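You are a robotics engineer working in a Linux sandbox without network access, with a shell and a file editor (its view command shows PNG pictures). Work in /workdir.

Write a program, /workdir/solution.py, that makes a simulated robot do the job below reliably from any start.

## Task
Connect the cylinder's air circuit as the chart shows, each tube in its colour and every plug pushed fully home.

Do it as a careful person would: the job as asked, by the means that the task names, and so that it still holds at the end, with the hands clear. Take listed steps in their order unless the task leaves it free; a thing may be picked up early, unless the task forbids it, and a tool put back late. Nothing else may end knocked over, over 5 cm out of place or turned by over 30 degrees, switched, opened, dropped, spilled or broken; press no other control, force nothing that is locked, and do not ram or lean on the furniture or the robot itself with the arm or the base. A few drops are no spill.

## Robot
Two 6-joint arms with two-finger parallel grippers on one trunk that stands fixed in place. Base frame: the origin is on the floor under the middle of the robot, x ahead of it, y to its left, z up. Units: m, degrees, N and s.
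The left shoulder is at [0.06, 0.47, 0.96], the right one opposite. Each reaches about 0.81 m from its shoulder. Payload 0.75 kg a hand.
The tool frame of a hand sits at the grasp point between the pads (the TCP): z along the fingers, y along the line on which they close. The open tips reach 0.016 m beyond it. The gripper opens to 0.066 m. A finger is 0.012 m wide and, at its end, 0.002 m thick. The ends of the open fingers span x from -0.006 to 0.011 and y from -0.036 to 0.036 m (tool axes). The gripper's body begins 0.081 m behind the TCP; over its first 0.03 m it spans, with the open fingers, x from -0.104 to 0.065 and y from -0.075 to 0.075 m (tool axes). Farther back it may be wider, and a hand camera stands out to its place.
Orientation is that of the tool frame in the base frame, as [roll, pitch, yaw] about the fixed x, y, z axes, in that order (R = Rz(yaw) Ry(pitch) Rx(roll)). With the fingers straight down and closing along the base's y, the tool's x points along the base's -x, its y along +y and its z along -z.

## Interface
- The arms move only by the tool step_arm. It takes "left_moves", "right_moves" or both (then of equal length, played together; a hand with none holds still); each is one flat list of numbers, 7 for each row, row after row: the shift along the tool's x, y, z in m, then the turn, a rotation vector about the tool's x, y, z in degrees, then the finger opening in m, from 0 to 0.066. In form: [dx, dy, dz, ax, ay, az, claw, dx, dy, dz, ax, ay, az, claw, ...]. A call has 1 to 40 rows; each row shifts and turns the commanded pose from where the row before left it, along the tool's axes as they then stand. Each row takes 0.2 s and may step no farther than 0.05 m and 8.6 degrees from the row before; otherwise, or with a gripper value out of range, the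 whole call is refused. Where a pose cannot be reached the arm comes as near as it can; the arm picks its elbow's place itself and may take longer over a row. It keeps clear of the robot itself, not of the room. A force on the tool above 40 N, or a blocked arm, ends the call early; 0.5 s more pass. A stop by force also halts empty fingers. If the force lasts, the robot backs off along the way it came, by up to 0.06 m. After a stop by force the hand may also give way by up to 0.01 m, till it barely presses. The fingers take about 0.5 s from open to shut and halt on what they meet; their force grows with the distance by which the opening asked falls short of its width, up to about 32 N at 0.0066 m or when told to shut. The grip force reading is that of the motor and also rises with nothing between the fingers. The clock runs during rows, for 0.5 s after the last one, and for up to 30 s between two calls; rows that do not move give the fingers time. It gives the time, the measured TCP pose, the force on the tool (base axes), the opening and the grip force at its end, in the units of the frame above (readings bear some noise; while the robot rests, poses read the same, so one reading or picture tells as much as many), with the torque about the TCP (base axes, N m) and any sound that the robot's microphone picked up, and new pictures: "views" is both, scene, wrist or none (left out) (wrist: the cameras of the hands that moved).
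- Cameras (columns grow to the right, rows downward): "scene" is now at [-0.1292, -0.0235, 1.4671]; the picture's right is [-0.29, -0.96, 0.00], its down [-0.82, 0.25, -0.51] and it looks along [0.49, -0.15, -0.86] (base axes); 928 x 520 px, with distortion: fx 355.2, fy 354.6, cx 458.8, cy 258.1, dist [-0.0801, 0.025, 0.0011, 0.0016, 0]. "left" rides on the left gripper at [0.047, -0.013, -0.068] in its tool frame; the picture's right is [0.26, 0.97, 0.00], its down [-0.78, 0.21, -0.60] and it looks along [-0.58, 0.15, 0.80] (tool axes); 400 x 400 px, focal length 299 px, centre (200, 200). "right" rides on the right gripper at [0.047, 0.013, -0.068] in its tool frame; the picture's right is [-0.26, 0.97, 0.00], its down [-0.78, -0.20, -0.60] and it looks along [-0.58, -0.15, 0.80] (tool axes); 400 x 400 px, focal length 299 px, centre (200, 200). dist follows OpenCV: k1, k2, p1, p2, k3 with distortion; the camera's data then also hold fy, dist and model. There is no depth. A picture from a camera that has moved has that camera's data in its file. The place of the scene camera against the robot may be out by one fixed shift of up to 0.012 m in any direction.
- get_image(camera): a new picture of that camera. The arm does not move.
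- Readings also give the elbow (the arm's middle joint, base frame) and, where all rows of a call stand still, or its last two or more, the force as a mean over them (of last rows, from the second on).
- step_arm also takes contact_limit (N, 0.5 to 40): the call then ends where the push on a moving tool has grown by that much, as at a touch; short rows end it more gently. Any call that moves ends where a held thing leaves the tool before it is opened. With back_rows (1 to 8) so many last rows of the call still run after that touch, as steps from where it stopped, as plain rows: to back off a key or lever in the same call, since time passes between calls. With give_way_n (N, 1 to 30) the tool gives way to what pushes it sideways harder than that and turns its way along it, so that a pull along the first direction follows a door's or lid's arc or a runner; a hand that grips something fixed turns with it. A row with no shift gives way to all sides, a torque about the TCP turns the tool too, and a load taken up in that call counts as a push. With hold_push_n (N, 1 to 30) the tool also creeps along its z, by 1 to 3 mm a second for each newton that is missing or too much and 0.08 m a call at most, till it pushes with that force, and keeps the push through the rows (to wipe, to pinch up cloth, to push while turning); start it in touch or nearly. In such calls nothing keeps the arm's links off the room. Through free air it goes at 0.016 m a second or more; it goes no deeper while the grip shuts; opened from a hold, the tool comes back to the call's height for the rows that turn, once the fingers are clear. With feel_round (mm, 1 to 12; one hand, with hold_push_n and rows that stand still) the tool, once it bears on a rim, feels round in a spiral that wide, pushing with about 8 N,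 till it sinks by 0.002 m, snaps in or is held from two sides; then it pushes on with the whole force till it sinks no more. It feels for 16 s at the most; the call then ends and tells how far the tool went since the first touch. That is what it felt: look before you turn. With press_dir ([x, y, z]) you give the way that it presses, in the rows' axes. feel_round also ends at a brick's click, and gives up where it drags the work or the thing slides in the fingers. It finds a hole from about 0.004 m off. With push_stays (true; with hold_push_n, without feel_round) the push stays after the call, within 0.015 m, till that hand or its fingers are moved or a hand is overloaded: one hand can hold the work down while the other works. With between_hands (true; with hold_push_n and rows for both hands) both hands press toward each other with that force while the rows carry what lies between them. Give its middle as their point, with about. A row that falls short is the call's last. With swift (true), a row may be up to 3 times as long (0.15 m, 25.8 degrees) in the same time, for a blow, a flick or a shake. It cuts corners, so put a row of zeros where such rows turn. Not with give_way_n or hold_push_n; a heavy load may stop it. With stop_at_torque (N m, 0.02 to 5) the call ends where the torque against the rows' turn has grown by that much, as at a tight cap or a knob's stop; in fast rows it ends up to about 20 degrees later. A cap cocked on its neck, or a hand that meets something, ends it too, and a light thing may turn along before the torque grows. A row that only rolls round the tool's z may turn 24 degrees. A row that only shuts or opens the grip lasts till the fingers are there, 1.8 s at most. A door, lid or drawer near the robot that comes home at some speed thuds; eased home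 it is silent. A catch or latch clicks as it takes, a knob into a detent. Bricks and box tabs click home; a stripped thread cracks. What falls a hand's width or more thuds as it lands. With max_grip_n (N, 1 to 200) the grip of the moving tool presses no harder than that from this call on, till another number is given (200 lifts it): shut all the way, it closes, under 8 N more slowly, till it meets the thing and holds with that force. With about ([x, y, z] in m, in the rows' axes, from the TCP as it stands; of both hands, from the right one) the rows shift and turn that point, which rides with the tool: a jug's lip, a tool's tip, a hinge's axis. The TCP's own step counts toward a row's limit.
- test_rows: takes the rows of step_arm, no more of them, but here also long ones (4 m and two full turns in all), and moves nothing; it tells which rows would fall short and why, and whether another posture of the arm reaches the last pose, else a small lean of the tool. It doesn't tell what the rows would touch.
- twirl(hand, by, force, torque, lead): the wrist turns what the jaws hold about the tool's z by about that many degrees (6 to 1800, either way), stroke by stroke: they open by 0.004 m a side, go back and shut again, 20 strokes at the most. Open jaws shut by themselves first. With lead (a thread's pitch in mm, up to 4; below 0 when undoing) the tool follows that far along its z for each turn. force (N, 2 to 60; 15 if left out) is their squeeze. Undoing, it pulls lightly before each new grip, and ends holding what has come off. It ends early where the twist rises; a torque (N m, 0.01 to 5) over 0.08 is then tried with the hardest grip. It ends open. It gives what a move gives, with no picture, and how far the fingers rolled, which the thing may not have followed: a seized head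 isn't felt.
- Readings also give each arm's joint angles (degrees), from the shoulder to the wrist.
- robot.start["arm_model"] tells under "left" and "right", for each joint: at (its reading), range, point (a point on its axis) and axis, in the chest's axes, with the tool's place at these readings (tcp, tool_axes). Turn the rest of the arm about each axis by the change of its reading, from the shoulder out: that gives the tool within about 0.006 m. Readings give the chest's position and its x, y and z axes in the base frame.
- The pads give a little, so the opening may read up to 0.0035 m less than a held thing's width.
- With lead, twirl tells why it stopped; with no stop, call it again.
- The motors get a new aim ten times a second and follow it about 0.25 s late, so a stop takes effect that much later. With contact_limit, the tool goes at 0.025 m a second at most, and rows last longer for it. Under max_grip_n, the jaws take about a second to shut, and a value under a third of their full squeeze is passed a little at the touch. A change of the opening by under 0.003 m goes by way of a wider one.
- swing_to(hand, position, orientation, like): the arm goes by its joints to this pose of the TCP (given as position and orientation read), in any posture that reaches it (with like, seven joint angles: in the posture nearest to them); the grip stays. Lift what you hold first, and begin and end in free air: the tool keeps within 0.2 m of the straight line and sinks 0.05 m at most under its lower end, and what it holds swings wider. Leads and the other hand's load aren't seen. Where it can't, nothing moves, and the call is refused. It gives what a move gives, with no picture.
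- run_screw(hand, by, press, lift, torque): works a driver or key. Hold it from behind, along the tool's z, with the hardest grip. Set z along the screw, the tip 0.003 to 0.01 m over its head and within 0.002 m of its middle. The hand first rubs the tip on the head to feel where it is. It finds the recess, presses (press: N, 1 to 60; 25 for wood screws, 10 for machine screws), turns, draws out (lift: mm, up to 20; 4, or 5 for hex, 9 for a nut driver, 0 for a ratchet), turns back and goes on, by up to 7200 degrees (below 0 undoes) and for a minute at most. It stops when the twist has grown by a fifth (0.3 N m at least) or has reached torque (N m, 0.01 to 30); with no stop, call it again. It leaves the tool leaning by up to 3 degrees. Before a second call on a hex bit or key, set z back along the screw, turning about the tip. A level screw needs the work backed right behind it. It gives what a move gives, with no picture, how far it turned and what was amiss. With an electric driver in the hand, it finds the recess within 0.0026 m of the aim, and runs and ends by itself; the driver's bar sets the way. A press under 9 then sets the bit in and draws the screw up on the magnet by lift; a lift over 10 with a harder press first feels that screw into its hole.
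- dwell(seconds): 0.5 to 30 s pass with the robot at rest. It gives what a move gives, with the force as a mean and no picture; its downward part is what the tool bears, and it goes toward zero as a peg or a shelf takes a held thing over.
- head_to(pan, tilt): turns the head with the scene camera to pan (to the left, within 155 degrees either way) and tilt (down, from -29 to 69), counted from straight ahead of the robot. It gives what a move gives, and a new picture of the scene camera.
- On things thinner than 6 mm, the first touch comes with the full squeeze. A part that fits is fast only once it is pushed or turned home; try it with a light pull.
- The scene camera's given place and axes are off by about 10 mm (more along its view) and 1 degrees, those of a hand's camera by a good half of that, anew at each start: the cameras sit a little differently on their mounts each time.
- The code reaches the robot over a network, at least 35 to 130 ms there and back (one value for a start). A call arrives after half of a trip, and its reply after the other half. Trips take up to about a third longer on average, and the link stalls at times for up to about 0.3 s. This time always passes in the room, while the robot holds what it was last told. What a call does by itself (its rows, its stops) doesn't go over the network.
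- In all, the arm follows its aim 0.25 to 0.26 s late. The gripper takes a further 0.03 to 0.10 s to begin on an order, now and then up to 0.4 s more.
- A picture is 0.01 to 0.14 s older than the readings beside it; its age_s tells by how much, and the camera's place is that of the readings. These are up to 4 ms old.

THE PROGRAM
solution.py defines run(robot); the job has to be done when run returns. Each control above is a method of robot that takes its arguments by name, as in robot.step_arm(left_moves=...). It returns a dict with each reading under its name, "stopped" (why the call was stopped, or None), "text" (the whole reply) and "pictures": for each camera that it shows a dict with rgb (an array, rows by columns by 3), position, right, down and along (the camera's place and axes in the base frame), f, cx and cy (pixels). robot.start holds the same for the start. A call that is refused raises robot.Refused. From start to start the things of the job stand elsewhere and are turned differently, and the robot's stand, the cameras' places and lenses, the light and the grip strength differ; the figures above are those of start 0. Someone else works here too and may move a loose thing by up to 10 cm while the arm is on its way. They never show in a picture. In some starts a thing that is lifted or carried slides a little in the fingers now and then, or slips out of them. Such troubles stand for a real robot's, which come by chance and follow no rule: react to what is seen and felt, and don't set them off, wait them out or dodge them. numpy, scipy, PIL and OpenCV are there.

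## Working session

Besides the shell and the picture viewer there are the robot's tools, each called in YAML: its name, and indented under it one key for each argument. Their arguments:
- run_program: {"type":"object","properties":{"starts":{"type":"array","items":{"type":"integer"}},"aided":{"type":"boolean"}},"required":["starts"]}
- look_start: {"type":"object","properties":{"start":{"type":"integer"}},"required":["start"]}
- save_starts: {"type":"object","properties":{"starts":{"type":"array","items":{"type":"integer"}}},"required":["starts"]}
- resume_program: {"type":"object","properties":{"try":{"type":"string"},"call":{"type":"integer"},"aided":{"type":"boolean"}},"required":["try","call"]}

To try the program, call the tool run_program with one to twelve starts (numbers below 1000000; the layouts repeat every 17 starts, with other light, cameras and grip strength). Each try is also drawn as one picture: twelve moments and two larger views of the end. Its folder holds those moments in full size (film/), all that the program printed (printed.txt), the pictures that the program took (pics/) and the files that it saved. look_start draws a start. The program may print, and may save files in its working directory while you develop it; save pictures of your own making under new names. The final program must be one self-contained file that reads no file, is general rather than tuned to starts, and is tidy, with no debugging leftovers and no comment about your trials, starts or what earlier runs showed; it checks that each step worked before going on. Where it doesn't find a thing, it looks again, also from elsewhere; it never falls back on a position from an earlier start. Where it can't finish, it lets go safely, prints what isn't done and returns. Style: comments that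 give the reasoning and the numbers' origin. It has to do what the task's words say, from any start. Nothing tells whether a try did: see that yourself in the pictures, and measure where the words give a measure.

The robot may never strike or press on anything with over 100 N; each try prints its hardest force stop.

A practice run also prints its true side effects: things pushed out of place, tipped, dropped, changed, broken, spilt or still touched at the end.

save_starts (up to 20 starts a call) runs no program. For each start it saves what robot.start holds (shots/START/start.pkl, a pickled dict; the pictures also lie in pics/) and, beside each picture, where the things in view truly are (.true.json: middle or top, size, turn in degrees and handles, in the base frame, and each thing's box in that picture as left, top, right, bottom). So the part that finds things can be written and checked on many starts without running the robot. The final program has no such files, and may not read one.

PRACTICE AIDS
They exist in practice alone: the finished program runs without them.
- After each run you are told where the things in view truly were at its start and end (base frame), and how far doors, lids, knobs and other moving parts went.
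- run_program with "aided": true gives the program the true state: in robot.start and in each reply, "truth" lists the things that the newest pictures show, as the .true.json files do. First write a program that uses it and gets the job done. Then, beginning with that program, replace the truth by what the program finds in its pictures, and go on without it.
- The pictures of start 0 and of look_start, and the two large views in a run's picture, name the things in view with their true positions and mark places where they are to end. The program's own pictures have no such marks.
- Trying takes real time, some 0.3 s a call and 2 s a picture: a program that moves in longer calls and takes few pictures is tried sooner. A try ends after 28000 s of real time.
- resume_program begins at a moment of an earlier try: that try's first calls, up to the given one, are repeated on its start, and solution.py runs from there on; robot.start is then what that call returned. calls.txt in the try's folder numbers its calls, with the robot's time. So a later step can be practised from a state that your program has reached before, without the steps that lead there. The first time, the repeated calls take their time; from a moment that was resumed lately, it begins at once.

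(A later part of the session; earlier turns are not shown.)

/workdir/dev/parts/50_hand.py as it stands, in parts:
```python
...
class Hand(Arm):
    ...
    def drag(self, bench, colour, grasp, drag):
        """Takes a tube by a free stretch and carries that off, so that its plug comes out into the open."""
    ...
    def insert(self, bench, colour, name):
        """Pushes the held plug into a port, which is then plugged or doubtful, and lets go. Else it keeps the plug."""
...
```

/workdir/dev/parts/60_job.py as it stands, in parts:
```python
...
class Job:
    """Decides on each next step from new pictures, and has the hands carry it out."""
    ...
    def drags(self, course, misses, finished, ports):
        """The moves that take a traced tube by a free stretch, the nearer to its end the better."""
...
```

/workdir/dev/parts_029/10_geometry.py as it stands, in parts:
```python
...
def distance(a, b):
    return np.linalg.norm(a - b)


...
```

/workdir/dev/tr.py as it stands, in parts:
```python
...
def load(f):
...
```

```bash
cd /workdir && ls runs/031_start*/t*.pkl runs/030_start*/t*.pkl 2>/dev/null | wc -l; python3 dev/seq.py 031; sed -n '/^def trace_tube/,/^def find_near/p' dev/parts/40_vision.py | head -150; cat /tmp/tr.py
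```

```text
329
114 hSR pXM2@104 pSM2 pSC pXM4@193 l+ pSM4 pXM14@257 pn l+ pSM14 d+ d? d+ p? pXP2@458 l+ pSP2 pXP1@548 hSP1 pXA@633 l+ pSA pXM1@708 l+ pSM1 pXB@792 d?*2 d+ l? l^ d0P! R?*2 pXR@972 pSR pSM2 d^! d+ p^
120 hSR pXM2@112 p0 p? l0 p0 l?*2 l+ pSM2 pSC pXM4@487 l+ p+*2 pSM4 pSM14 pXP2@753 d+P R? d+ p+ d+*5 l+ l^*2 l+*2 pSP1 pXA@1427 l+ pSA pSM1 pXB@1563 pSB
129 hSR pXM2@99 pSM2 l0 pSC pXM4@201 l?*3 p?*2 l- l? ln l? p? hSP2 pXM14@570 d+*2 d? p?*2 d? l? p? d? d+*2 pXP1@1016 hSP1 d?*3 p? d? l? d?*5 p+*2 p? l? l+ pSB pXM1@1527 pSM1
132 hXR@34 pSR pXM2@176 d+ pSM2 hSM4 pXC@333 p?*3 l? d? p? d? d0 l? d? l- pXM14@665 h+ pSM14 pXP2@747 pSP2 pXP1@797 pSP1 pXA@853 d^ d+ pSA pXM1@994 pSM1 pXB@1051 p+ pSB
[('R?', 3), ('d+', 17), ('d0', 2), ('d?', 18), ('d^', 2), ('h+', 1), ('hS', 7), ('hX', 1), ('l+', 12), ('l-', 2), ('l0', 2), ('l?', 13), ('l^', 3), ('ln', 1), ('p+', 6), ('p0', 2), ('p?', 14), ('pS', 29), ('pX', 27), ('p^', 1), ('pn', 1)]
def trace_tube(views, colour, bench, plug):
    """The course of the tube that leaves a plug, up to 0.04 m from its end, and how badly each point fits the views.

    Many courses are drawn on step by step, and those are kept that bend least and keep to the colour in all views.
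    """
    aways = [view.away_from(colour) for view in views]
    lights = [cv2.GaussianBlur(view.light, (0, 0), 1) for view in views]

    def misses(points):
        """Each view that shows a point counts up to 1, at 7 mm off the colour. It takes two to fix a point."""
        total, seen = 0, 0
        for view, away, light in zip(views, aways, lights):
            pixels = view.project(points)
            shown = lookup(light, pixels) > 50
            total, seen = total + shown * np.minimum(lookup(away, pixels) * view.pixel_size(points) / 0.007, 1), seen + shown
        return total + 0.4 * np.maximum(2 - seen, 0) ** 2

    random, tries, kept = np.random.default_rng(0), 24, 1500
    courses, costs = (plug.middle - np.outer([SLEEVE - TRACE_STEP, SLEEVE], plug.tip))[None], np.zeros(1)
    for _ in range(int((TUBE_LENGTH - 0.04) / TRACE_STEP)):
        before = unit(courses[:, -1] - courses[:, -2])[:, None]
        ahead = unit(before + random.normal(0, 0.3, (len(courses), tries, 3)))
        points = courses[:, -1:] + ahead * TRACE_STEP
        costs = (costs[:, None] + misses(points) + 1.5 * ((ahead - before) ** 2).sum(2)).ravel()
        best = np.argsort(costs)[:8 * kept]
        courses, costs = courses[best // tries], costs[best]
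        points, ahead = points.reshape(-1, 3)[best], ahead.reshape(-1, 3)[best]
        # A tube neither enters the bench nor runs back along itself.
        costs += 2 * (points[:, 2] < bench.height(points) - 0.003)
        costs += 0.7 * (np.linalg.norm(courses[:, :-2] - points[:, None], axis=2) < 0.012).any(1)
        # Of the courses that end within 3 mm and head the same way, only the best goes on.
        order = np.argsort(costs)
        firsts = np.unique(np.round(np.c_[points / 0.003, ahead * 1.5])[order], axis=0, return_index=True)[1]
        best = order[np.sort(firsts)[:kept]]
        courses, costs = np.concatenate([courses[best], points[best, None]], 1), costs[best]
    return courses[0, 1:], misses(courses[0, 1:])


def fit_stretch(views, colour, stretch):
    """The shift that lays a stretch of tube on its colour in these views, and how well it then matches."""
    blurs = [0.007] * 4 + [0.004] * 5 + [0.002] * 8
    shares = {blur: [view.shares([colour], blur, stretch.mean(0))[colour] for view in views] for blur in set(blurs)}

    def score(shifts, blur):
        points = stretch + shifts[:, None]
        return np.mean([view.sample(share, points) for view, share in zip(views, shares[blur])], (0, 2))

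    shift = climb(score, np.full(3, 0.012), blurs, 0.01, 1200)
    return shift, score(shift[None], blurs[-1])[0]


def stands_in(view, bench, name):
    """How much of the right colour shows where a port's plug would have its sleeve, give or take 3 mm."""
    steps = (-0.003, 0, 0.003)
    nudges = np.array(list(product(steps, steps, [0])))
    sleeve = bench.port(name) + list(product([0], steps, (0.014, 0.018, 0.022)))
    return view.sample(view.share(PORT_COLOUR[name]), sleeve + nudges[:, None]).mean(1).max()


def shows_plugged(view, bench, name):
    """Whether a plug stands in a port. Its sleeve gives about 0.8; a blue collar or a tube gives at most 0.6."""
    return stands_in(view, bench, name) > 0.68


def gaps_between(view, colour, points):
    """For each two points, the widest break in pixels, up to 30, on the best way between them along this colour."""
    away = view.away_from(colour)
    columns, rows = np.clip(np.round(view.project(np.array(points))), 0, np.array(away.shape[::-1]) - 1).astype(int).T
    gaps = np.zeros((len(points), len(points)))
    for reach in range(1, 16):
        parts = cv2.connectedComponents((away <= reach).astype(np.uint8))[1][rows, columns]
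        gaps += 2 * ((parts[:, None] != parts) | (parts == 0))
    return gaps


import cv2,numpy as np,glob,re,sys
def near(run,n,tag):
    fs=sorted((abs(int(re.search(r'/d(\d+)_',f).group(1))-n),f) for f in glob.glob('/workdir/runs/%s/d*_%s.jpg'%(run,tag)))
    if not fs or fs[0][0]>30: return np.zeros((400,400,3),np.uint8)
    im=cv2.imread(fs[0][1]); return im[100:500,260:660] if im.shape[0]==520 else im
rows=[]
for a in sys.argv[2:]:
    s,n,tag,m=a.split(':'); run='%s_start%s'%(sys.argv[1],s); t=near(run,int(n),'trace')
    t=np.pad(t,((0,0),(0,1400-t.shape[1]),(0,0))); rows.append(np.hstack([t,near(run,int(m),tag)]))
cv2.imwrite('/tmp/m.png',np.vstack(rows))
```

```bash
cd /workdir && for s in 114 120 129 132; do echo "== $s"; grep -nE "MOVE.*drag|stretch|  down|shut|dragged|!!|out of reach|heard: .*pop" runs/031_start$s/dbg.txt | awk '/MOVE.*drag/{p=1;c=0} p{print; c++} c>7{p=0}' | cut -c1-190 | head -60; done
```

```text
== 114
205:373 MOVE yellow drag left P2 14.4 ('right', 90, False, 0, 0, 0, 0.026, 0.003) [-115.1    7.7   -1.1] None
206:377   stretch [ 7.6 -8.8 -7.9] 0.40
207:381   down [ 0.4  0.7 -0.1] [-0.2 -0.8  1.1]
208:382   shut 0.0015
209:383   dragged 0.0015 [-1.4 -0.2 -3. ] [-3.4 -4.9  1.3]
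210:385   dragged 0.0015 [ 0.2 -0.8 -3.5] [-1.8 -1.2  0.4]
211:387   dragged 0.0013 [-1.2 -0.1 -2.9] [ 3.9  4.5 -1.7]
231:408 MOVE yellow drag left P2 12.9 ('left', 90, False, 0, 0, 0, 0.026, 0.003) [-48.9 -84.2   5.2] None
232:412   stretch [ 6.7  2.5 -9.6] 0.23
250:430 MOVE yellow drag left P2 11.7 ('right', 90, False, 0, 0, 0, 0.026, 0.003) [-69.4 -64.9 -11.7] None
251:434   stretch [ -8.2   4.4 -15. ] 0.55
252:439   down [-0.3 -1.8  0.5] [-0.8 -0.9  1.1]
253:440   shut 0.002
254:441   dragged 0.0018 [ 0.9 -2.7 -2. ] [ 0.2  1.  -3.1]
255:443   dragged 0.0018 [ 0.7 -1.3  0.1] [ 3.8  3.1 -0.2]
256:445   dragged 0.002 [ 1.3 -1.4  4.5] [0.2 0.4 2.4]
266:464   down [2.  1.9 6.8] [-5.9 -6.1 14. ]
450:823 MOVE blue drag right B 13.2 ('right', 90, False, 0, 0, 0, 0.026, 0.003) [  36.8 -160.4  -23.7] None
451:827   stretch [ -4.3   6.2 -13.3] 0.29
461:845 MOVE blue drag right B 16.2 ('right', 105, True, 0, 0, 0, 0.026, 0.003) [  51.1 -161.1  -31.9] None
471:860 MOVE blue drag right B 14.7 ('right', 90, False, 10, 0, 0, 0.026, 0.003) [   2.7 -112.6  -13. ] None
472:864   stretch [-11.9  -7.4 -18.4] 0.54
473:869   down [ 0.7 -2.1  2.9] [-5.3 -8.9  9.4]
474:870   shut 0.0031
475:871   dragged 0.0029 [-0.7 -2.2 -7.7] [-0.5 -1.1 -4. ]
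476:873   dragged 0.0026 [-0.5 -0.5 -2.6] [-1.9 -2.7  0.4]
477:875   dragged 0.0026 [ 1.4 -0.2  1.6] [1.9 0.7 3.9]
509:922   down [ 1.4  0.3 12.2] [-2.8 -5.7 17.1]
520:941 MOVE blue drag right B 13.6 ('right', 105, False, -10, 0, 0, 0.026, 0.003) [ -34.3 -127.2  -28.7] None
521:945   stretch [ 7.3 15.2  8.8] 0.46
522:952   down [ 0.7 -2.9  6.8] [ -6.8 -13.6  18.7]
523:954   shut 0.0026
524:955 !! step_arm t 1745.0 stopped: stopped in row 6 (right hand): the force on the tool changed by as much as was asked; the commanded pose now lies on the row's line, as far along as the
525:957    heard: pop
526:958 !! step_arm t 1751.2 stopped: stopped in row 12 (right hand): the force on the tool passed its limit at 40 N (the readings are from after the stop); the commanded pose is now the mea
527:959    heard: pop, thud
607:1088 MOVE blue drag right B 11.9 ('right', 90, False, 0, 0, 0, 0.026, 0.003) [ -34.1 -115.2  -23.8] None
608:1092   stretch [ 8.7 -1.1 -3.6] 0.53
609:1099 !! step_arm t 2016.6 stopped: stopped in row 1 (right hand): the force on the tool passed its limit at 49 N (the readings are from after the stop); the commanded pose is now the mea
610:1100   down [-0.3 -5.8 12.5] [-14.  -22.4  26.4]
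623:1119 MOVE blue drag right B 13.3 ('right', 90, False, 0, 0, 0, 0.026, 0.003) [  38.2 -171.3  -23.5] None
624:1123   stretch [ 13.3 -18.7  -9.8] 0.46
625:1133   down [ 1.6 -0.2  0.1] [1.3 0.1 2.5]
626:1134   shut 0.0022
627:1135   dragged 0.002 [ 1.  -1.  -3.2] [ 0.6  0.6 -3.7]
628:1137   dragged 0.002 [ 0.6 -0.4 -1.1] [-3.4 -3.8 -0.1]
629:1139   dragged 0.002 [1.7 1.1 1. ] [0.3 1.4 1.6]
636:1156   down [ 0.1  1.5 10.8] [-10.5 -15.7  27.5]
== 120
419:798 MOVE yellow drag left P2 22.2 ('right', 60, False, -20, 0, 0, 0.026, 0.003) [ 91.4 -61.  -22.8] None
420:802   stretch [-10.1  -5.2  -6.6] 0.39
421:809   down [ 1.5 -0.2  0.9] [-5.6 -4.   3.3]
422:810   shut 0.0019
423:811   dragged 0.0022 [  2.3 -18.  -26.2] [ -3.5 -10.2 -17.4]
424:813   dragged 0.0024 [  5.2 -15.7 -25.1] [ -5.2 -17.2 -17. ]
425:815    heard: pop
426:815   dragged 0.0019 [-1.3  0.8 -2.3] [ 5.8  6.  -0.8]
438:842 MOVE red drag right M2 12.0 ('right', 90, False, 0, 0, 0, 0.026, 0.003) [  14.3 -154.1    4.7] None
439:846   stretch [ 1.7 -0.8 -7.1] 0.48
440:851   down [-0.7 -1.5 -1.6] [-3.7 -4.1  0.6]
441:852   shut 0.0017
442:853   dragged 0.0017 [ 0.5 -3.3 -2.6] [-1.  -0.5 -3.1]
443:855   dragged 0.0014 [ 0.2 -2.6  1.6] [ 6.7  3.1 -0.1]
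444:857   dragged 0.0014 [ 1.  -1.6  6. ] [1.4 1.2 1.9]
451:874   down [0.8 0.2 1.4] [ 2.  -1.3  9.3]
515:978 MOVE yellow drag left P2 16.2 ('right', 90, False, 0, 0, 0, 0.026, 0.003) [ 41.5 -82.   57. ] None
516:982   stretch [ 1.6  0.  -5.9] 0.51
517:988   down [ 0.1 -1.7 -2.2] [-2.1 -0.9 -0.7]
518:989   shut 0.0017
519:990   dragged 0.0017 [-1.4 -5.8 -1.8] [-6.1 -6.9  0.3]
520:992   dragged 0.0017 [ 1.2 -2.8 -1.9] [-5.5 -5.9 -0.7]
521:994   dragged 0.0017 [-1.6 -1.4 -3.5] [ 5.8  6.1 -1.4]
533:1029 MOVE yellow drag left P2 18.0 ('right', 52, False, 0, 0, 0, 0.026, 0.003) [ 11.  -78.2  74.3] None
534:1033   stretch [ -0.1 -14.5 -12.7] 0.37
535:1039   down [0.6 1.3 0.4] [0.7 0.4 1.7]
536:1040   shut 0.0022
537:1041   dragged 0.0022 [ 1.8 -1.4 -0.7] [-7.8 -6.3 -1.1]
538:1043   dragged 0.0022 [0.7 2.  1.8] [ 3.9  5.4 -0.2]
539:1045   dragged 0.0022 [-0.5  3.9  0.9] [ 1.2 -0.1  2. ]
554:1080 MOVE yellow drag left P2 15.9 ('right', 90, False, 0, 0, 0, 0.026, 0.003) [  1.  -80.9  63.5] None
555:1084   stretch [-2.7  2.6 -6.2] 0.43
556:1092   down [ 0.2 -0.1 -2.1] [-0.7  0.9  1.2]
557:1093   shut 0.0017
558:1094   dragged 0.0017 [-1.5  0.9 -2.9] [-7.8 -6.5 -1.2]
559:1096   dragged 0.0014 [-0.3  1.4 -3.3] [ 8.2  7.2 -0.9]
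560:1098   dragged 0.0014 [-1.2  1.1 -1.9] [ 4.9  4.5 -0.7]
577:1133 MOVE yellow drag left P2 16.0 ('right', 90, False, 0, 0, 0, 0.026, 0.003) [-18.1 -72.7  78.2] None
578:1137   stretch [  4.2   0.3 -12.7] 0.44
579:1144   down [ 0.6  0.  -0.5] [ 1.2 -0.5  0.8]
580:1145   shut 0.0019
581:1146   dragged 0.0019 [-2.1  1.  -1.4] [-7.1 -5.2 -1. ]
582:1148   dragged 0.0019 [-1.   0.9 -2.8] [-7.1 -7.3  0.2]
583:1150   dragged 0.0019 [-1.2  3.5 -2.9] [ 6.8  5.6 -1.2]
597:1185 MOVE yellow drag left P2 18.1 ('right', 52, False, 0, 0, 0, 0.026, 0.003) [ 13.8 -87.8  44.4] None
598:1189   stretch [-6.6 -3.8 -6.9] 0.37
599:1201   down [-0.4  0.2 -0.3] [1.  0.4 1.5]
600:1202   shut 0.0022
601:1203   dragged 0.0019 [ 1.4  0.  -1.2] [-8.1 -6.3 -1.9]
602:1205   dragged 0.0019 [-1.2  1.8 -1.2] [1.9 1.5 2.3]
603:1207   dragged 0.0019 [-1.1  2.9  1.2] [0.3 0.8 1.6]
621:1248   down [-1.5 -1.5  0.5] [-2.1 -1.5  1.3]
== 129
264:613 MOVE yellow drag left M14 20.7 ('left', 60, False, 0, 0, 0, 0.026, 0.003) [ 11.9  34.1 -14.9] None
265:617   stretch [ -4.6 -20.1  -3.1] 0.52
266:623   down [2.  0.9 4.2] [ 0.4  3.4 13.2]
267:625   shut 0.0022
268:626   dragged 0.0022 [-1.2  0.3 -2.2] [-0.3  0.6 -2. ]
269:628   dragged 0.0022 [-0.9 -1.6 -0.3] [-7.5  7.7 -0.6]
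270:630   dragged 0.0022 [-0.9 -3.8  1.4] [ 5.6 -6.6 -0.9]
281:656 MOVE yellow drag left M14 14.2 ('left', 90, False, 0, 0, 0, 0.026, 0.003) [ 57.6 132.1  68.9] None
282:660   stretch [  6.2  16.2 -18.4] 0.37
283:667   down [-0.6  0.3 -0.6] [ 2.  -0.3  1.7]
284:668   shut 0.0026
285:669   dragged 0.0026 [-1.4 -1.2 -1.4] [-7.2  5.4 -2. ]
286:671   dragged 0.0026 [-2.5 -3.5  0.4] [ 5.9 -4.3  0.2]
287:673   dragged 0.0026 [  0.3 -10.9  14.3] [ 1.1 -4.5 11.3]
301:706 MOVE yellow drag left M14 14.3 ('left', 90, False, 0, 0, 0, 0.026, 0.003) [ 58.3 202.3  18.2] None
340:802 MOVE yellow drag left M14 14.0 ('left', 90, False, 0, 0, 0, 0.026, 0.003) [108.7 203.8 -28.7] None
341:806   stretch [-0.2 -3.  -0.5] 0.01
379:902 MOVE yellow drag left M14 14.6 ('left', 90, False, 10, 0, 0, 0.026, 0.003) [ 66.  215.4   5.9] None
391:936 MOVE yellow drag left M14 17.6 ('left', 90, False, 0, 0, 0, 0.026, 0.003) [ 49.7 192.4  29.4] None
392:940   stretch [  5.2   5.6 -17.6] 0.52
393:949   down [ 1.6 -0.9  0.3] [ 3.  -0.4 -1. ]
394:950   shut 0.0016
395:951   dragged 0.0016 [-0.3 -0.2 -3.3] [-6.5  4.1  0.3]
396:953   dragged 0.0016 [ 0.5 -3.3 -0.4] [-8.8  4.9 -1.3]
397:955   dragged 0.0016 [ 1.1 -4.   1.1] [ 6.5 -3.9 -0.3]
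412:988 MOVE yellow drag left M14 12.5 ('left', 90, False, 0, 0, 0, 0.026, 0.003) [ 38.4 145.9  13.3] None
413:992   stretch [ 5.7  2.6 -7.6] 0.50
414:1003   down [-1.2  1.5 -1.7] [-4.6  4.   4.1]
415:1004   shut 0.0029
416:1005   dragged 0.0029 [-1.2  0.4 -1.5] [-6.1  5.1 -4.4]
417:1007   dragged 0.0029 [-2.1 -0.   0. ] [ 4.2 -2.1 -1. ]
418:1009   dragged 0.0029 [-0.5 -0.3  1. ] [ 1.5 -1.4  2.5]
425:1025   down [0.9 0.5 1.8] [-2.8  2.   5.4]
469:1116 MOVE blue drag left A 14.5 ('left', 90, False, 0, 0, 0, 0.026, 0.003) [-111.4  151.1  149.2] None
470:1120   stretch [-7.7 -2.6 10. ] 0.06
490:1152 MOVE blue drag left A 15.8 ('left', 90, False, 0, 0, 0, 0.026, 0.003) [-111.4  131.7  160.9] None
491:1156   stretch [ -3.1   2.9 -10.5] 0.19
508:1188 MOVE blue drag left A 22.8 ('left', 90, False, 0, 0, 0, 0.026, 0.003) [-26.  156.8  97.2] None
509:1192   stretch [ 21.1  -0.4 -11.2] 0.16
543:1249 MOVE blue drag left A 14.8 ('left', 90, False, 0, 0, 0, 0.026, 0.003) [-96.3 166.4 125.6] None
544:1253   stretch [20.9  7.5 -5.3] 0.10
569:1301 MOVE blue drag left A 15.3 ('left', 90, False, 0, 0, 0, 0.026, 0.003) [-100.7  168.6  129.3] None
570:1305   stretch [-5.1 -0.4  9.8] 0.04
584:1328 MOVE blue drag left A 14.4 ('left', 90, False, 0, 0, 0, 0.026, 0.003) [-110.5  154.7  146.8] None
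585:1332   stretch [16.9 -7.  24.8] 0.11
599:1355 MOVE blue drag left A 12.5 ('left', 90, False, 0, 0, 0, 0.026, 0.003) [-102.   157.6  138.4] None
600:1359   stretch [ 0.7 -5.9 14.3] 0.14
612:1382 MOVE blue drag left A 17.8 ('left', 90, False, 10, 0, 0, 0.026, 0.003) [-138.5  120.   218.2] None
613:1386   stretch [-3.1 -6.1 -1.3] 0.04
627:1409 MOVE blue drag left A 16.0 ('left', 90, False, 0, 0, 0, 0.026, 0.003) [-111.6  131.2  161.7] None
628:1413   stretch [-8.3 13.1 -5.8] 0.20
635:1425   down [ 0.3 -0.9  1. ] [-0.6  0.9  7.2]
637:1429 !! step_arm t 2681.3 stopped: stopped in row 15 (left hand): the arm was blocked; the commanded pose is now the measured one [([0.508, 0.434, 1.0683], [0.8, -0.6, 1.7], [6.0, 11.7, 
645:1446   down [ 0.4  0.2 -0.8] [-0.3 -1.   0.8]
647:1450 !! step_arm t 2724.6 stopped: stopped in row 16 (left hand): the held thing left the tool; the commanded pose is now the measured one [([0.3884, 0.4047, 1.1526], [-2.2, -0.4, -2.6],
668:1483   down [0.4 0.6 0.7] [ 1.7 -0.1  0.9]
676:1502   down [-0.1  1.1  0.1] [-8.1 -1.3  7.3]
== 132
122:212 MOVE red drag right M2 16.4 ('right', 52, False, 0, 0, 0, 0.026, 0.003) [ 239.3 -251.1  -41.1] None
123:216   stretch [-1.2 -6.6  0. ] 0.55
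124:221   down [-1.2 -1.6 -0.6] [-7.6 -2.   1.8]
125:222   shut 0.0018
126:223   dragged 0.0018 [-0.4 -1.6 -5.5] [-0.7 -0.4 -3.2]
127:225   dragged 0.0018 [ 0.9  0.  -2.5] [ 8.1  3.1 -1.9]
128:227   dragged 0.0018 [0.9 0.1 1.1] [-2.5 -0.7  1.5]
136:245   down [ 2.7 -0.4  2.7] [-2.2 -0.1  6.3]
225:479 MOVE red drag right C 19.9 ('right', 60, False, 0, 0, 0, 0.026, 0.003) [ 92.9  31.8 -21.1] None
241:531 MOVE red drag right C 23.5 ('right', 52, False, -20, 0, 0, 0.026, 0.003) [ 87.   18.9 -23.2] None
251:558 MOVE red drag right C 21.3 ('right', 52, False, 10, 0, 0, 0.026, 0.003) [ 86.5  19.3 -22. ] None
252:563   stretch [ 6.2 -3.4 -9.7] 0.55
253:572   down [0.1 0.7 0.7] [2.1 1.4 1.3]
254:573   shut 0.0004
272:630 MOVE red drag right C 23.4 ('right', 52, False, -20, 0, 0, 0.026, 0.003) [ 78.5  17.8 -12.1] None
291:673   down [0.8 0.4 0.5] [-0.4  0.3  5.1]
301:693   down [-0.7  1.5 -1.7] [-2.  -0.2  3.2]
312:719   down [1.  0.2 1.5] [-7.3 -1.7 14.4]
330:753   down [-0.5 -0.2  0.9] [-6.3 -2.4  8.8]
339:772   down [-1.1 -0.7  0.5] [-2.9 -2.1  3.9]
359:803   down [ 0.  -0.2 -0. ] [-3.3  1.5  2.3]
369:823   down [ 0.8  0.7 -0.9] [ 2.2 -0.9  2.3]
411:897 MOVE blue drag left A 12.2 ('left', 105, False, 0, 0, 0, 0.026, 0.003) [-28.6 190.1  -9.5] None
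412:901   stretch [-1.3  3.9 -4.4] 0.57
413:906   down [ 1.  -0.8  9.8] [-4.2  4.9 11.8]
433:939 MOVE blue drag left A 12.2 ('left', 105, True, 0, 0, 0, 0.026, 0.003) [-18.9 197.9 -18.1] None
434:943   stretch [-1.4  5.2 -4.4] 0.60
435:951   down [-0.3 -0.  -3.1] [-3.9  4.3  2.6]
436:952   shut 0.001
437:953   dragged 0.001 [ 0.5 -1.5 -0.7] [-7.6  6.4 -2.3]
438:956   dragged 0.0009 [ 4.5 -2.9  5.3] [ 6.2 -2.2 -0.1]
439:958   dragged 0.0009 [ 7.  -4.   6.3] [ 1.1 -1.1  1.3]
447:971   down [-0.3  0.1  0.2] [-4.4  2.3  1.7]
```

```bash
cd /workdir && ls runs/031_start120/d{09[7-9],9[7-9],10,11,12}*_{dragged,trace}.jpg 2>/dev/null | tr '\n' ' '; python3 - <<'E'
import cv2,numpy as np,glob,re
R='/workdir/runs/031_start120/'
def near(n,tag):
    fs=sorted((abs(int(re.search(r'/d(\d+)_',f).group(1))-n),f) for f in glob.glob(R+'d*_%s.jpg'%tag))
    return cv2.imread(fs[0][1])
rows=[]
for n,ds in ((978,(991,993,995)),(1080,(1095,1097,1099))):
    t=near(n,'trace'); t=np.pad(t,((0,0),(0,1400-t.shape[1]),(0,0))); rows.append(t)
    rows.append(np.hstack([cv2.resize(near(d,'dragged')[80:380,300:650],(467,400)) for d in ds])[:,:1400])
cv2.imwrite('/tmp/m.png',np.vstack(rows))
E
```

```text
runs/031_start120/d1029_trace.jpg runs/031_start120/d1042_dragged.jpg runs/031_start120/d1044_dragged.jpg runs/031_start120/d1046_dragged.jpg runs/031_start120/d1080_trace.jpg runs/031_start120/d1095_dragged.jpg runs/031_start120/d1097_dragged.jpg runs/031_start120/d1099_dragged.jpg runs/031_start120/d1133_trace.jpg runs/031_start120/d1147_dragged.jpg runs/031_start120/d1149_dragged.jpg runs/031_start120/d1151_dragged.jpg runs/031_start120/d1185_trace.jpg runs/031_start120/d1204_dragged.jpg runs/031_start120/d1206_dragged.jpg runs/031_start120/d1208_dragged.jpg runs/031_start120/d1240_trace.jpg runs/031_start120/d1274_trace.jpg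 runs/031_start120/d978_trace.jpg runs/031_start120/d991_dragged.jpg runs/031_start120/d993_dragged.jpg runs/031_start120/d995_dragged.jpg 
```

View /tmp/m.png

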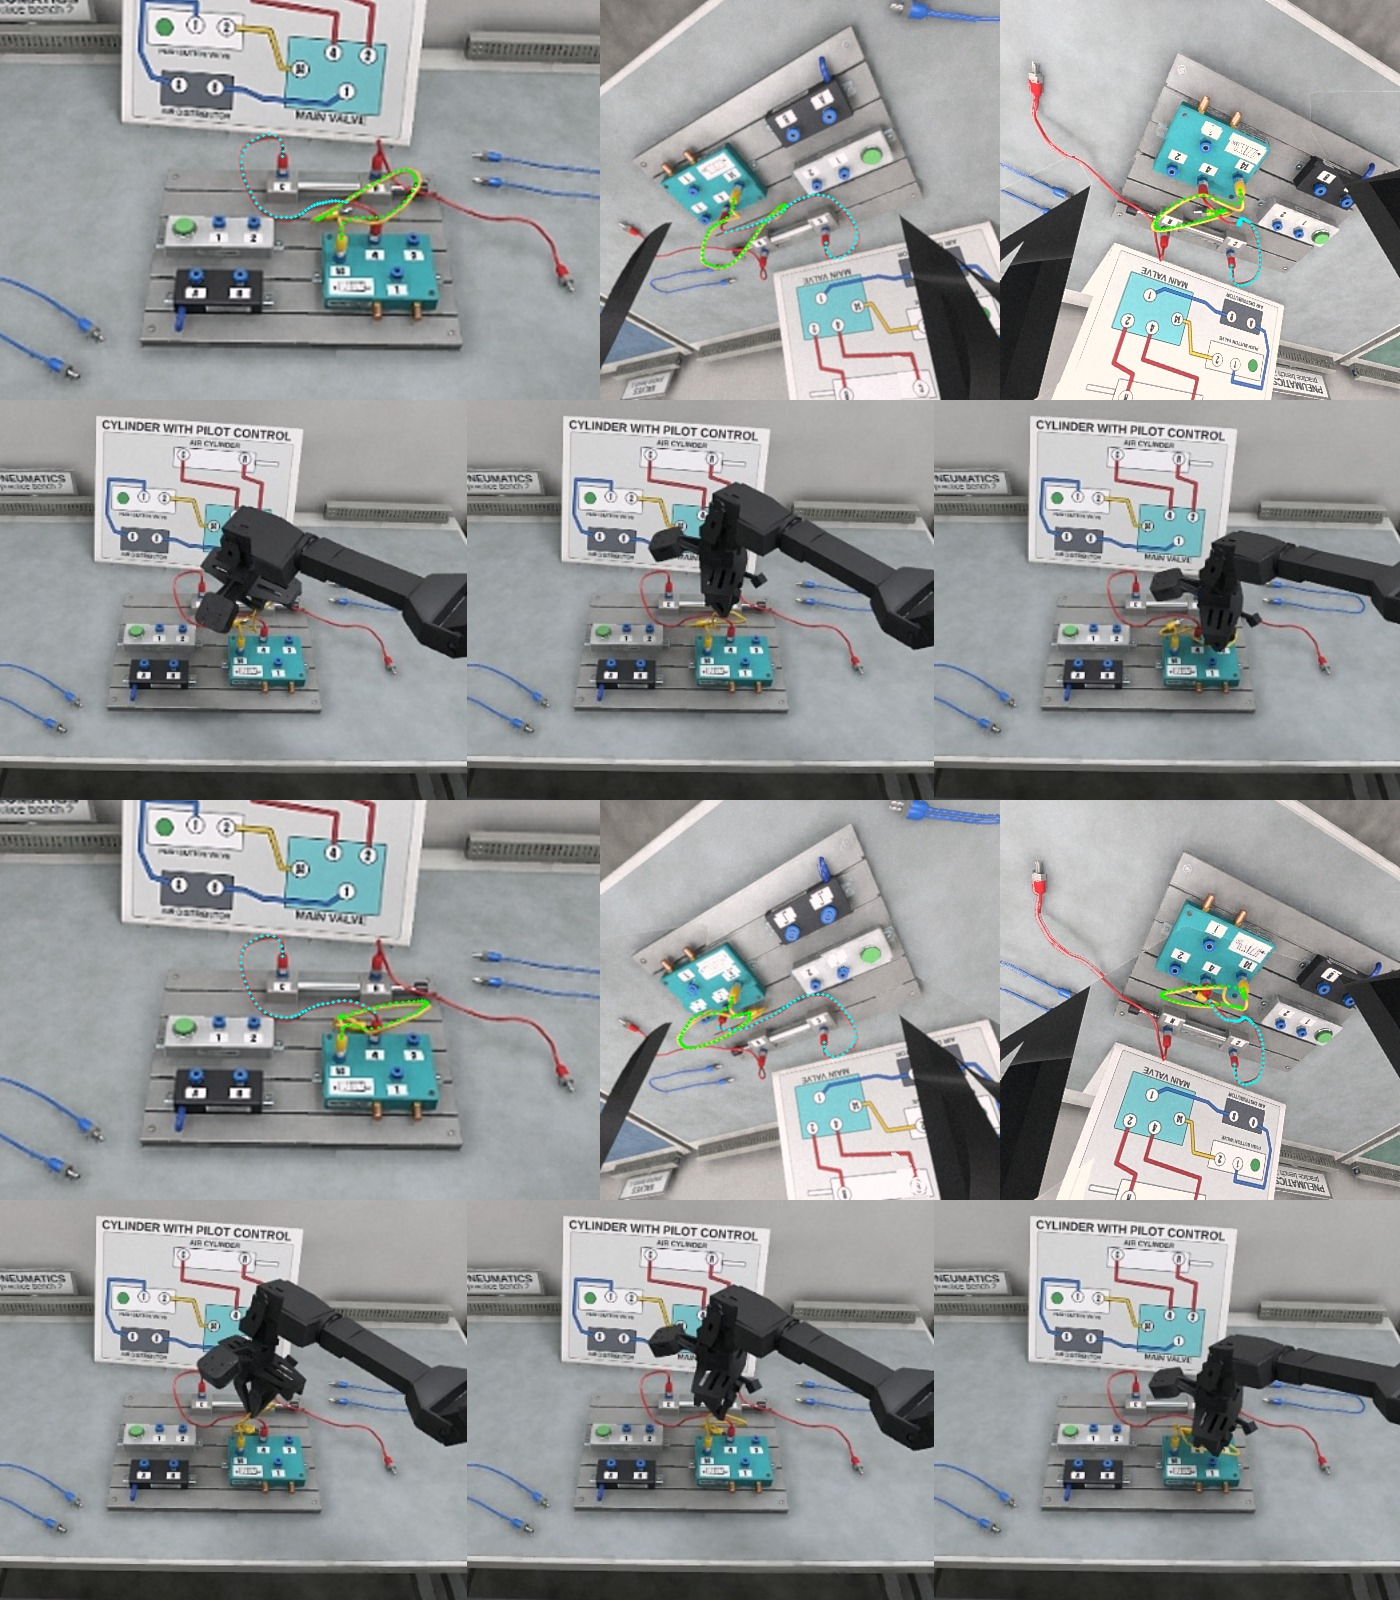

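```bash
cd /workdir && for r in 021 022 023 024 025 026 027 028; do ls -d runs/${r}_start* 2>/dev/null | wc -l | tr '\n' ' '; done; echo; grep -H "left the tool" runs/02[1-8]_start*/dbg.txt | sed -E 's/runs\///; s/\/dbg.txt//; s/stopped: stopped in//; s/the commanded pose is now the measured one//' | cut -c1-170; cat dev/seq.py; for r in 025 026 028; do python3 dev/seq.py $r; done
```

```text
1 5 12 10 4 12 8 10 
022_start16:312 !! step_arm t 618.1  row 16 (right hand): the held thing left the tool;  [([0.3609, -0.1708, 1.1552], [-2.0, -1.7, -2.9], [38.3, 1.0, 0.0, 73.9, 14.0, 84.
022_start16:370 !! step_arm t 713.8  row 15 (right hand): the held thing left the tool;  [([0.346, -0.1924, 1.1565], [-1.5, -2.1, -3.2], [37.6, -11.5, 0.0, 90.7, 14.1, 69
023_start107:103 !! step_arm t 185.1  row 1 (right hand): the held thing left the tool;  [([0.4088, -0.2739, 0.7846], [-2.2, -2.0, 2.6], [35.5, 21.4, 0.0, 135.4, -134.8, 
026_start129:468 !! step_arm t 870.7  row 8 (left hand): the held thing left the tool;  [([0.5166, 0.1878, 0.8068], [1.5, -0.8, 3.3], [19.4, 39.7, 0.0, 110.9, -55.3, -44.
026_start131: 45 !! step_arm t 73.5  row 8 (left hand): the held thing left the tool;  [([0.3994, 0.2202, 0.988], [0.6, 0.4, 0.3], [23.6, -4.9, 0.0, 122.5, 53.0, 35.6, 69
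028_start133:114 !! step_arm t 212.7  row 4 (right hand): the held thing left the tool;  [([0.4318, -0.2124, 0.8433], [2.5, 0.9, -3.2], [31.5, 21.3, 0.0, 136.2, -11.8, -3
import glob,re,sys,collections
tot=collections.Counter()
for d in sorted(sum((glob.glob('/workdir/runs/%s_start*'%a) for a in sys.argv[1:]),[])):
    L=open(d+'/dbg.txt').read().split('\n'); idx=[i for i,l in enumerate(L) if l[3:].lstrip('0123456789').startswith((' MOVE',' RECHECK'))]+[len(L)]
    out=[]; 
    for i,j in zip(idx,idx[1:]):
        seg=L[i:j]; T='\n'.join(seg); n=seg[0].split()[0]
        if 'RECHECK' in seg[0]: k='R'; port=seg[0].split()[2]
        else:
            m=re.search(r'MOVE (\w+) (plug in|hand over|lay down|drag) (\w+) (\w+)',seg[0]); k={'plug in':'p','hand over':'h','lay down':'l','drag':'d'}[m[2]]; port=m[4]
        if k=='d':
            g=re.findall(r'dragged ([\d.]+)',T); r='+' if len(g)==3 and float(g[-1])>0.0005 else '~' if g else '0' if ' shut ' in T else '^' if ' down [' in T else '?'
        else: r='S' if 'heard: snap' in T else 'X' if 'DROP' in T else '+' if 'put down' in T else '0' if 'missed' in T else '^' if ' down [' in T else '-' if re.search(r'grasp \(',T) else 'n' if 'grasp None' in T else '?'
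        tot[k+r]+=1; w=k+r+'P'*('heard: pop' in T)+'!'*('passed its limit' in T)+'E'*('EXC' in T)
        out.append(w+('%s@%s'%(port,n) if r=='X' else port if r=='S' else ''))
    o=[]
    for w in out:
        if o and o[-1][0]==w: o[-1][1]+=1
        else: o.append([w,1])
    print(d.split('start')[1],' '.join(w+('*%d'%c if c>1 else '') for w,c in o))
print(sorted(tot.items()))
113 hSR pSM2 pSC pSM4 pSM14 pSP2 pSP1 pSA pSM1 pSB
120 hSR pSM2 pSC pSM4 pSM14 pSP2 pSP1 pSA pSM1 pSB
121 hSR pSM2 pSC pSM4 pSM14 pSP2 pSP1 pSA pSM1 pSB
16 pSR pSM2 pSC pSM4 pSM14 pSP2 pSP1 pSA pSM1 pSB
[('hS', 3), ('pS', 37)]
122 pSR pSM2 pSC pSM4 h+ pSP2 pSM14 pSP1 p+ pSA pSM1 pSB
123 hSR p+ pSM2 pSC pSM4 pSM14 pSP2 pSP1 pSA pSM1 pSB
124 hSR pSM2 pSC pSM4 pSM14 pSP2 pSP1 pSA pSM1 pSB
125 hSR pSM2 pSC pSM4 pSM14 pSP2 pSP1 p+ pSA pSM1 pSB
126 hSR pSM2 pSC pSM4 pSM14 pSP2 pSP1 pSA pSM1 pSB
127 hSR pSM2 pSC pSM4 pSM14 pSP2 pSP1 pSA pSM1 pSB
128 hSR pSM2 pSC pSM4 pSM14 pSP2 pSP1 pSA pSM1 pSB
129 hSR pSM2 l+ p^ p?*4 l^ p^ pSC pSM4 hSP2 pSM14 p^ R? pSP1 pSA pSM1 pSB
130 hSR pSM2 pSC pSM4 pSM14 pSP2 pSP1 pSA pSM1 pSB
131 h+ hSM2 pSR pSC pSM4 pSM14 pSP2 pSP1 pSA pSM1 pSB
132 hSR pSM2 hSM4 pSC pSM14 pSP2 pSP1 pSA pSM1 pSB
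133 hSR pSM2 pSC pSM4 pSM14 pSP2 pSP1 pSA pSM1 pSB
[('R?', 1), ('h+', 2), ('hS', 13), ('l+', 1), ('l^', 1), ('p+', 3), ('p?', 4), ('pS', 107), ('p^', 3)]
108 hSR pSM2 pSC pSM4 pSM14 pSP2 p+ pSA p? l? pSP1 pSM1 pSB
114 h+ pSR pSM2 pSC pSM4 pSM14 pSP2 pSP1 pSA pSM1 pSB
120 hSR pSM2 pSC pSM4 pSM14 pSP2 pSP1 l?*2 p? l? p? l?*2 p? l? p? l?*2 p?*2 l? p? l?*2 p?*2 l? p? l?*2 p? l? p? pSM1 pSB
122 pSR pSM2 pSC l- p0 pSM4 h+ pSP2 pSM14 pSP1 pSA pSM1 p^ R? l+ pSB
123 hSR l+ pSM2 pSC pSM4 pSM14 p+ l0 l^ p0 l+ p+*3 pSP2 pSP1 pSA pSM1 pSB
125 hSR pSM2 pSC pSM4 pSM14 pSP2 pSP1 pSA pSM1 pSB
127 hSR pSM2 pSC pSM4 pSM14 pSP2 pSP1 pSA pSM1 pSB
129 hSR pSM2 l+ pSC pSM4 hSP2 pSM14 pSP1 pSA pSM1 pSB
132 hSR l+ pSM2 hSM4 pSC pSM14 pSP2 pSP1 pSA pSM1 pSB
133 hSR p+ l- l^! l-! p? l? p- l0 p? l?*2 p0P R? hSM2 p? l+ pSR p?*2 l? l+ pSM4 p+ pSC pSM14 pSP2 pSP1 pSA pSM1 pSB
[('R?', 2), ('h+', 2), ('hS', 11), ('l+', 7), ('l-', 3), ('l0', 2), ('l?', 20), ('l^', 2), ('p+', 7), ('p-', 1), ('p0', 3), ('p?', 18), ('pS', 89), ('p^', 1)]
```

```bash
cd /workdir && sed -n 218,256p runs/031_start132/dbg.txt | cut -c1-200; sed -n 476,486p runs/031_start132/calls.txt | cut -c1-200; sed -n 298,304p runs/031_start129/dbg.txt | cut -c1-200;  sed -n 704,712p runs/031_start129/calls.txt | cut -c1-200; python3 - <<'E'
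import pickle
L=pickle.load(open('/workdir/runs/031_start132/log.pkl','rb'))
for n,name,kw,r in L[477:484]:
    print(n,name,{k:(len(v)//7 if isinstance(v,list) else v) for k,v in kw.items()},r['right_position'],r['right_joint angles'],r['stopped'],[l for l in r['text'].split('\n') if not l.startswith(('left','right','chest','head','t:'))])
E
```

```text
460 scene red 9.5 (12,161) 70; 39.4 (157,-178) -50; 24.7 (14,117) -30; 28.2 (95,-109) -130; 29.0 (99,91) 70; 15.1 (124,-142) 130;
462 scene red 0.0 (5,153) 59; 30.0 (253,-172) -19; 30.0 (97,-181) -100; 14.7 (113,-85) 160; 0.0 (213,-151) 0; 16.4 (1,104) 180;
472   round [0.3 6.5 1.2] [-0.7  0.5  0.4] 0.59
479   round [  2.7 -16.1 -10.9] [ 1.2 -0.5 -0.2] 0.65
479   trace miss 0.7 end [-25.1 130.   14.5] to true plug 50.7
479   option 15 right miss 0.1 room 46 cost 23.7
479   option 18 right miss 0.1 room 45 cost 19.9
479 MOVE red drag right C 19.9 ('right', 60, False, 0, 0, 0, 0.026, 0.003) [ 92.9  31.8 -21.1] None
487 chart 0.38 [284.  56. -51.] 2 M14 0.00 M1 0.20 M4* 0.76 M2* 0.77 C 0.00 R* 0.75 P2 0.01 P1 0.23 B 0.41 A 0.47
487 scene red 9.2 (12,161) 70; 39.5 (157,-178) -50; 24.0 (14,117) -30; 28.2 (99,91) 70; 28.4 (95,-109) -130; 15.0 (124,-142) 130;
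489 scene red 0.0 (7,151) 50; 0.0 (235,-162) 140; 30.0 (96,-182) -100; 15.8 (93,-134) -80; 16.3 (113,-84) 160; 0.0 (168,-251) 0;
499   round [-5.3  5.   1.3] [-0.4 -0.1  0.6] 0.60
506   round [  0.6 -13.1 -10.8] [ 0.9 -0.5 -0.6] 0.65
506   trace miss 0.7 end [-16.2 126.4  12.5] to true plug 46.8
506   option 15 right miss 0.1 room 46 cost 21.5
506 MOVE red plug in right C 15.0 ('right', 55, False, 0, 0, 0, 0.026, 0.003) [ 168.1 -251.   -44.7] None
512 chart 0.38 [284.  56. -51.] 2 M14 0.00 M1 0.20 M4* 0.76 M2* 0.77 C 0.00 R* 0.75 P2 0.01 P1 0.23 B 0.40 A 0.46
512 scene red 8.4 (12,161) 70; 39.2 (157,-178) -50; 24.2 (14,117) -30; 28.3 (99,91) 70; 14.5 (124,-142) 130; 29.0 (95,-109) -130;
514 scene red 0.0 (7,152) 50; 0.0 (234,-162) 140; 15.3 (84,-9) 90; 16.9 (115,-84) 160; 17.3 (-8,110) 170; 17.9 (102,91) 59;
524   round [-0.2  5.6  3.7] [-0.4  0.6  0.4] 0.59
531   round [  0.9 -15.  -12.2] [ 1.1 -0.7 -0.3] 0.65
531   trace miss 1.0 end [-24.1 136.    1.3] to true plug 38.5
531   option 15 right miss 0.1 room 45 cost 23.5
531 MOVE red drag right C 23.5 ('right', 52, False, -20, 0, 0, 0.026, 0.003) [ 87.   18.9 -23.2] None
532 chart 0.38 [284.  56. -51.] 2 M14 0.00 M1 0.21 M4* 0.76 M2* 0.77 C 0.00 R* 0.75 P2 0.01 P1 0.23 B 0.40 A 0.47
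532 scene red 9.3 (12,161) 70; 28.0 (99,91) 70; 13.8 (124,-142) 130; 44.1 (153,-175) -50; 29.1 (95,-109) -130;
534 scene red 0.0 (5,153) 59; 30.0 (252,-171) -19; 14.9 (84,-8) 90; 15.9 (117,-84) 160; 30.0 (92,-181) -109; 17.7 (92,-135) -80;
536 scene red
541 scene red 0.0 (207,-51) -149; 0.0 (48,-42) -149; 0.0 (50,-95) -160; 4.3 (89,-87) 10; 8.1 (121,-120) -120; 14.4 (79,-117) -100;
551   round [-2.3  3.   4. ] [-0.1  0.4  0.6] 0.60
558   round [  0.3 -11.8  -9.7] [ 0.8 -0.5 -0.7] 0.65
558   trace miss 0.9 end [-24.1 133.7   5.4] to true plug 42.1
558   option 15 right miss 0.0 room 47 cost 21.3
558 MOVE red drag right C 21.3 ('right', 52, False, 10, 0, 0, 0.026, 0.003) [ 86.5  19.3 -22. ] None
563   stretch [ 6.2 -3.4 -9.7] 0.55
572   down [0.1 0.7 0.7] [2.1 1.4 1.3]
573   shut 0.0004
579 chart 0.38 [284.  56. -51.] 2 M14 0.00 M1 0.20 M4* 0.76 M2* 0.78 C 0.00 R* 0.76 P2 0.01 P1 0.23 B 0.40 A 0.47
579 scene red 8.3 (12,161) 70; 27.1 (99,91) 70; 44.3 (153,-175) -50; 14.4 (124,-142) 130; 29.1 (95,-109) -130;
476 853.2 s get_image
477 855.9 s step_arm
478 856.7 s swing_to
479 857.4 s step_arm
480 871.2 s step_arm
481 872.2 s step_arm
482 872.3 s get_image
483 881.0 s step_arm
484 881.7 s step_arm
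485 882.5 s swing_to
486 883.5 s step_arm
706   option 21 left miss 0.0 room 46 cost 17.9
706   option 30 left miss 0.7 room 38 cost 15.2
706   option 33 left miss 0.6 room 35 cost 15.4
706 MOVE yellow drag left M14 14.3 ('left', 90, False, 0, 0, 0, 0.026, 0.003) [ 58.3 202.3  18.2] None
712 chart 0.41 [252.  52. -51.] -12 M14 0.00 M1 0.22 M4 0.00 M2* 0.80 C* 0.79 R* 0.76 P2* 0.73 P1 0.13 B 0.29 A 0.31
712 scene yellow 28.5 (8,159) 80;
714 scene yellow 0.0 (6,151) 59; 10.6 (99,222) 80; 20.6 (100,83) -100; 24.6 (34,156) 180; 25.1 (141,184) -19; 25.4 (-7,116) -100;
704 1364.0 s step_arm
705 1364.9 s swing_to
706 1365.7 s step_arm
707 1375.2 s step_arm
708 1375.3 s get_image
709 1380.2 s step_arm
710 1381.1 s swing_to
711 1382.1 s step_arm
712 1382.2 s get_image
478 swing_to {'hand': 'right', 'position': 0, 'orientation': 0, 'like': 1} [0.3, -0.5006, 1.1007] [-12.7, -26.7, 0.0, 108.6, 6.6, 90.7, -42.1] None []
479 step_arm {'right_moves': 1} [0.3, -0.5006, 1.1008] [-12.7, -26.8, 0.0, 108.6, 6.6, 90.7, -42.1] None []
480 step_arm {'right_moves': 40} [0.5561, -0.0822, 0.878] [37.0, 54.0, 0.0, 39.4, 3.5, 71.4, 163.3] None []
481 step_arm {'right_moves': 2} [0.5548, -0.0827, 0.8338] [37.0, 59.1, 0.0, 37.5, 3.5, 71.2, 163.3] None []Traceback (most recent call last):
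  File "<stdin>", line 4, in <module>
KeyError: 'right_position'
```

```bash
cd /workdir && cp -r dev/parts dev/parts_031 && cat > /tmp/ev.py <<'E'
import sys; sys.path.insert(0,'/workdir/dev')
from tr import *
import glob
fs=sorted(glob.glob('runs/031_start*/t*.pkl'))
def run(f):
    c=load(f); job=Job.__new__(Job); job.bench=c['bench']; t=time.time()
    if not c['anchor']: pass
    o=job.drags(c['course'],c['misses'],c['fin'],c['ports'])
    o.sort(key=lambda m:m.cost)
    L=lambda m:int(np.argmin(np.linalg.norm(c['course']-m.drag.stretch[3],axis=1)))
    err=min([distance(p,c['course'][-1]) for p in c['truth']],default=0)
    return '%s %s miss %.1f err %d n=%d '%(f[14:-4],c['anchor'],c['misses'].sum(),err*1000,len(o))+' | '.join('%d %s %.1f s%d%s r%d'%(L(m),m.grasp.hand[0],m.cost,m.grasp.slant,'f'*m.grasp.flipped,m.grasp.roll) for m in o[:3])+' %.0fs'%(time.time()-t)
from multiprocessing import Pool
with Pool(2) as p:
    for l in p.imap(run,fs[::int(sys.argv[1])]): print(l,flush=True)
E
cd /workdir && ls runs/031_start*/t*.pkl | wc -l && time OMP_NUM_THREADS=1 python3 /tmp/ev.py 3
```

```text
78
114/t0373 M14 miss 22.6 err 205 n=4 21 r 14.3 s90f r0 | 18 r 14.3 s90 r0 | 15 r 14.6 s90 r0 1s
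114/t0823 M1 miss 3.9 err 67 n=1 39 r 11.5 s90 r0 0s
114/t0896 M1 miss 3.5 err 13 n=6 39 r 12.2 s105 r0 | 30 r 13.2 s90 r0 | 24 r 13.5 s90 r0 1s
114/t1088 M1 miss 3.2 err 15 n=9 36 r 11.9 s90 r0 | 39 r 12.2 s105 r0 | 33 r 13.1 s90 r0 0s
120/t0204 R miss 9.6 err 49 n=0  1s
120/t0326 R miss 8.2 err 43 n=0  1s
120/t0519 C miss 1.8 err 56 n=0  1s
120/t0978 M14 miss 1.4 err 30 n=5 15 r 14.9 s90 r0 | 18 r 16.8 s75 r0 | 21 r 20.2 s60 r0 1s
120/t1133 M14 miss 2.0 err 27 n=6 39 r 13.6 s75 r0 | 18 r 14.4 s90 r0 | 15 r 14.6 s90 r0 1s
120/t1274 M14 miss 4.2 err 12 n=9 39 r 11.8 s90 r0 | 36 r 13.9 s75f r0 | 27 r 14.3 s90 r0 1s
120/t1364 M14 miss 3.7 err 21 n=8 39 r 13.0 s90 r0 | 21 r 14.2 s90 r0 | 18 r 14.9 s90 r0 1s
129/t0265 C miss 0.6 err 46 n=0  1s
129/t0351 C miss 0.6 err 45 n=0  1s
129/t0442 C miss 0.5 err 48 n=0  1s
129/t0613 P2 miss 5.7 err 53 n=1 15 l 20.9 s60 r0 1s
129/t0738 P2 miss 1.4 err 47 n=4 18 l 14.3 s90 r0 | 15 l 14.7 s90 r0 | 27 l 14.9 s90 r0 1s
129/t0836 P2 miss 1.1 err 41 n=4 27 l 14.2 s90 r0 | 15 l 14.7 s90 r0 | 30 l 15.7 s105 r0 1s
129/t0936 P2 miss 1.5 err 33 n=5 15 l 14.7 s90 r0 | 18 l 16.6 s75 r0 | 30 l 17.3 s90f r0 1s
129/t1152 P1 miss 9.4 err 8 n=3 15 l 18.4 s90 r0 | 30 l 22.8 s60 r0 | 18 l 23.2 s90 r0 0s
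129/t1249 P1 miss 16.9 err 184 n=4 39 l 12.4 s90 r0 | 36 l 13.7 s90 r0 | 33 l 16.5 s90 r0 0s
129/t1328 P1 miss 18.4 err 316 n=2 39 l 17.2 s105 r0 | 27 l 24.1 s105 r0 0s
129/t1409 P1 miss 18.2 err 186 n=4 39 l 14.9 s90 r0 | 36 l 14.9 s90 r0 | 33 l 18.9 s90 r0 0s
132/t0404 M4 miss 0.5 err 35 n=0  0s
132/t0479 M4 miss 1.1 err 49 n=1 15 r 20.9 s60 r0 0s
132/t0558 M4 miss 0.7 err 39 n=0  0s
132/t0657 M4 miss 0.1 err 40 n=0  0s
real	1m27.876s
user	2m37.549s
sys	0m9.124s
```

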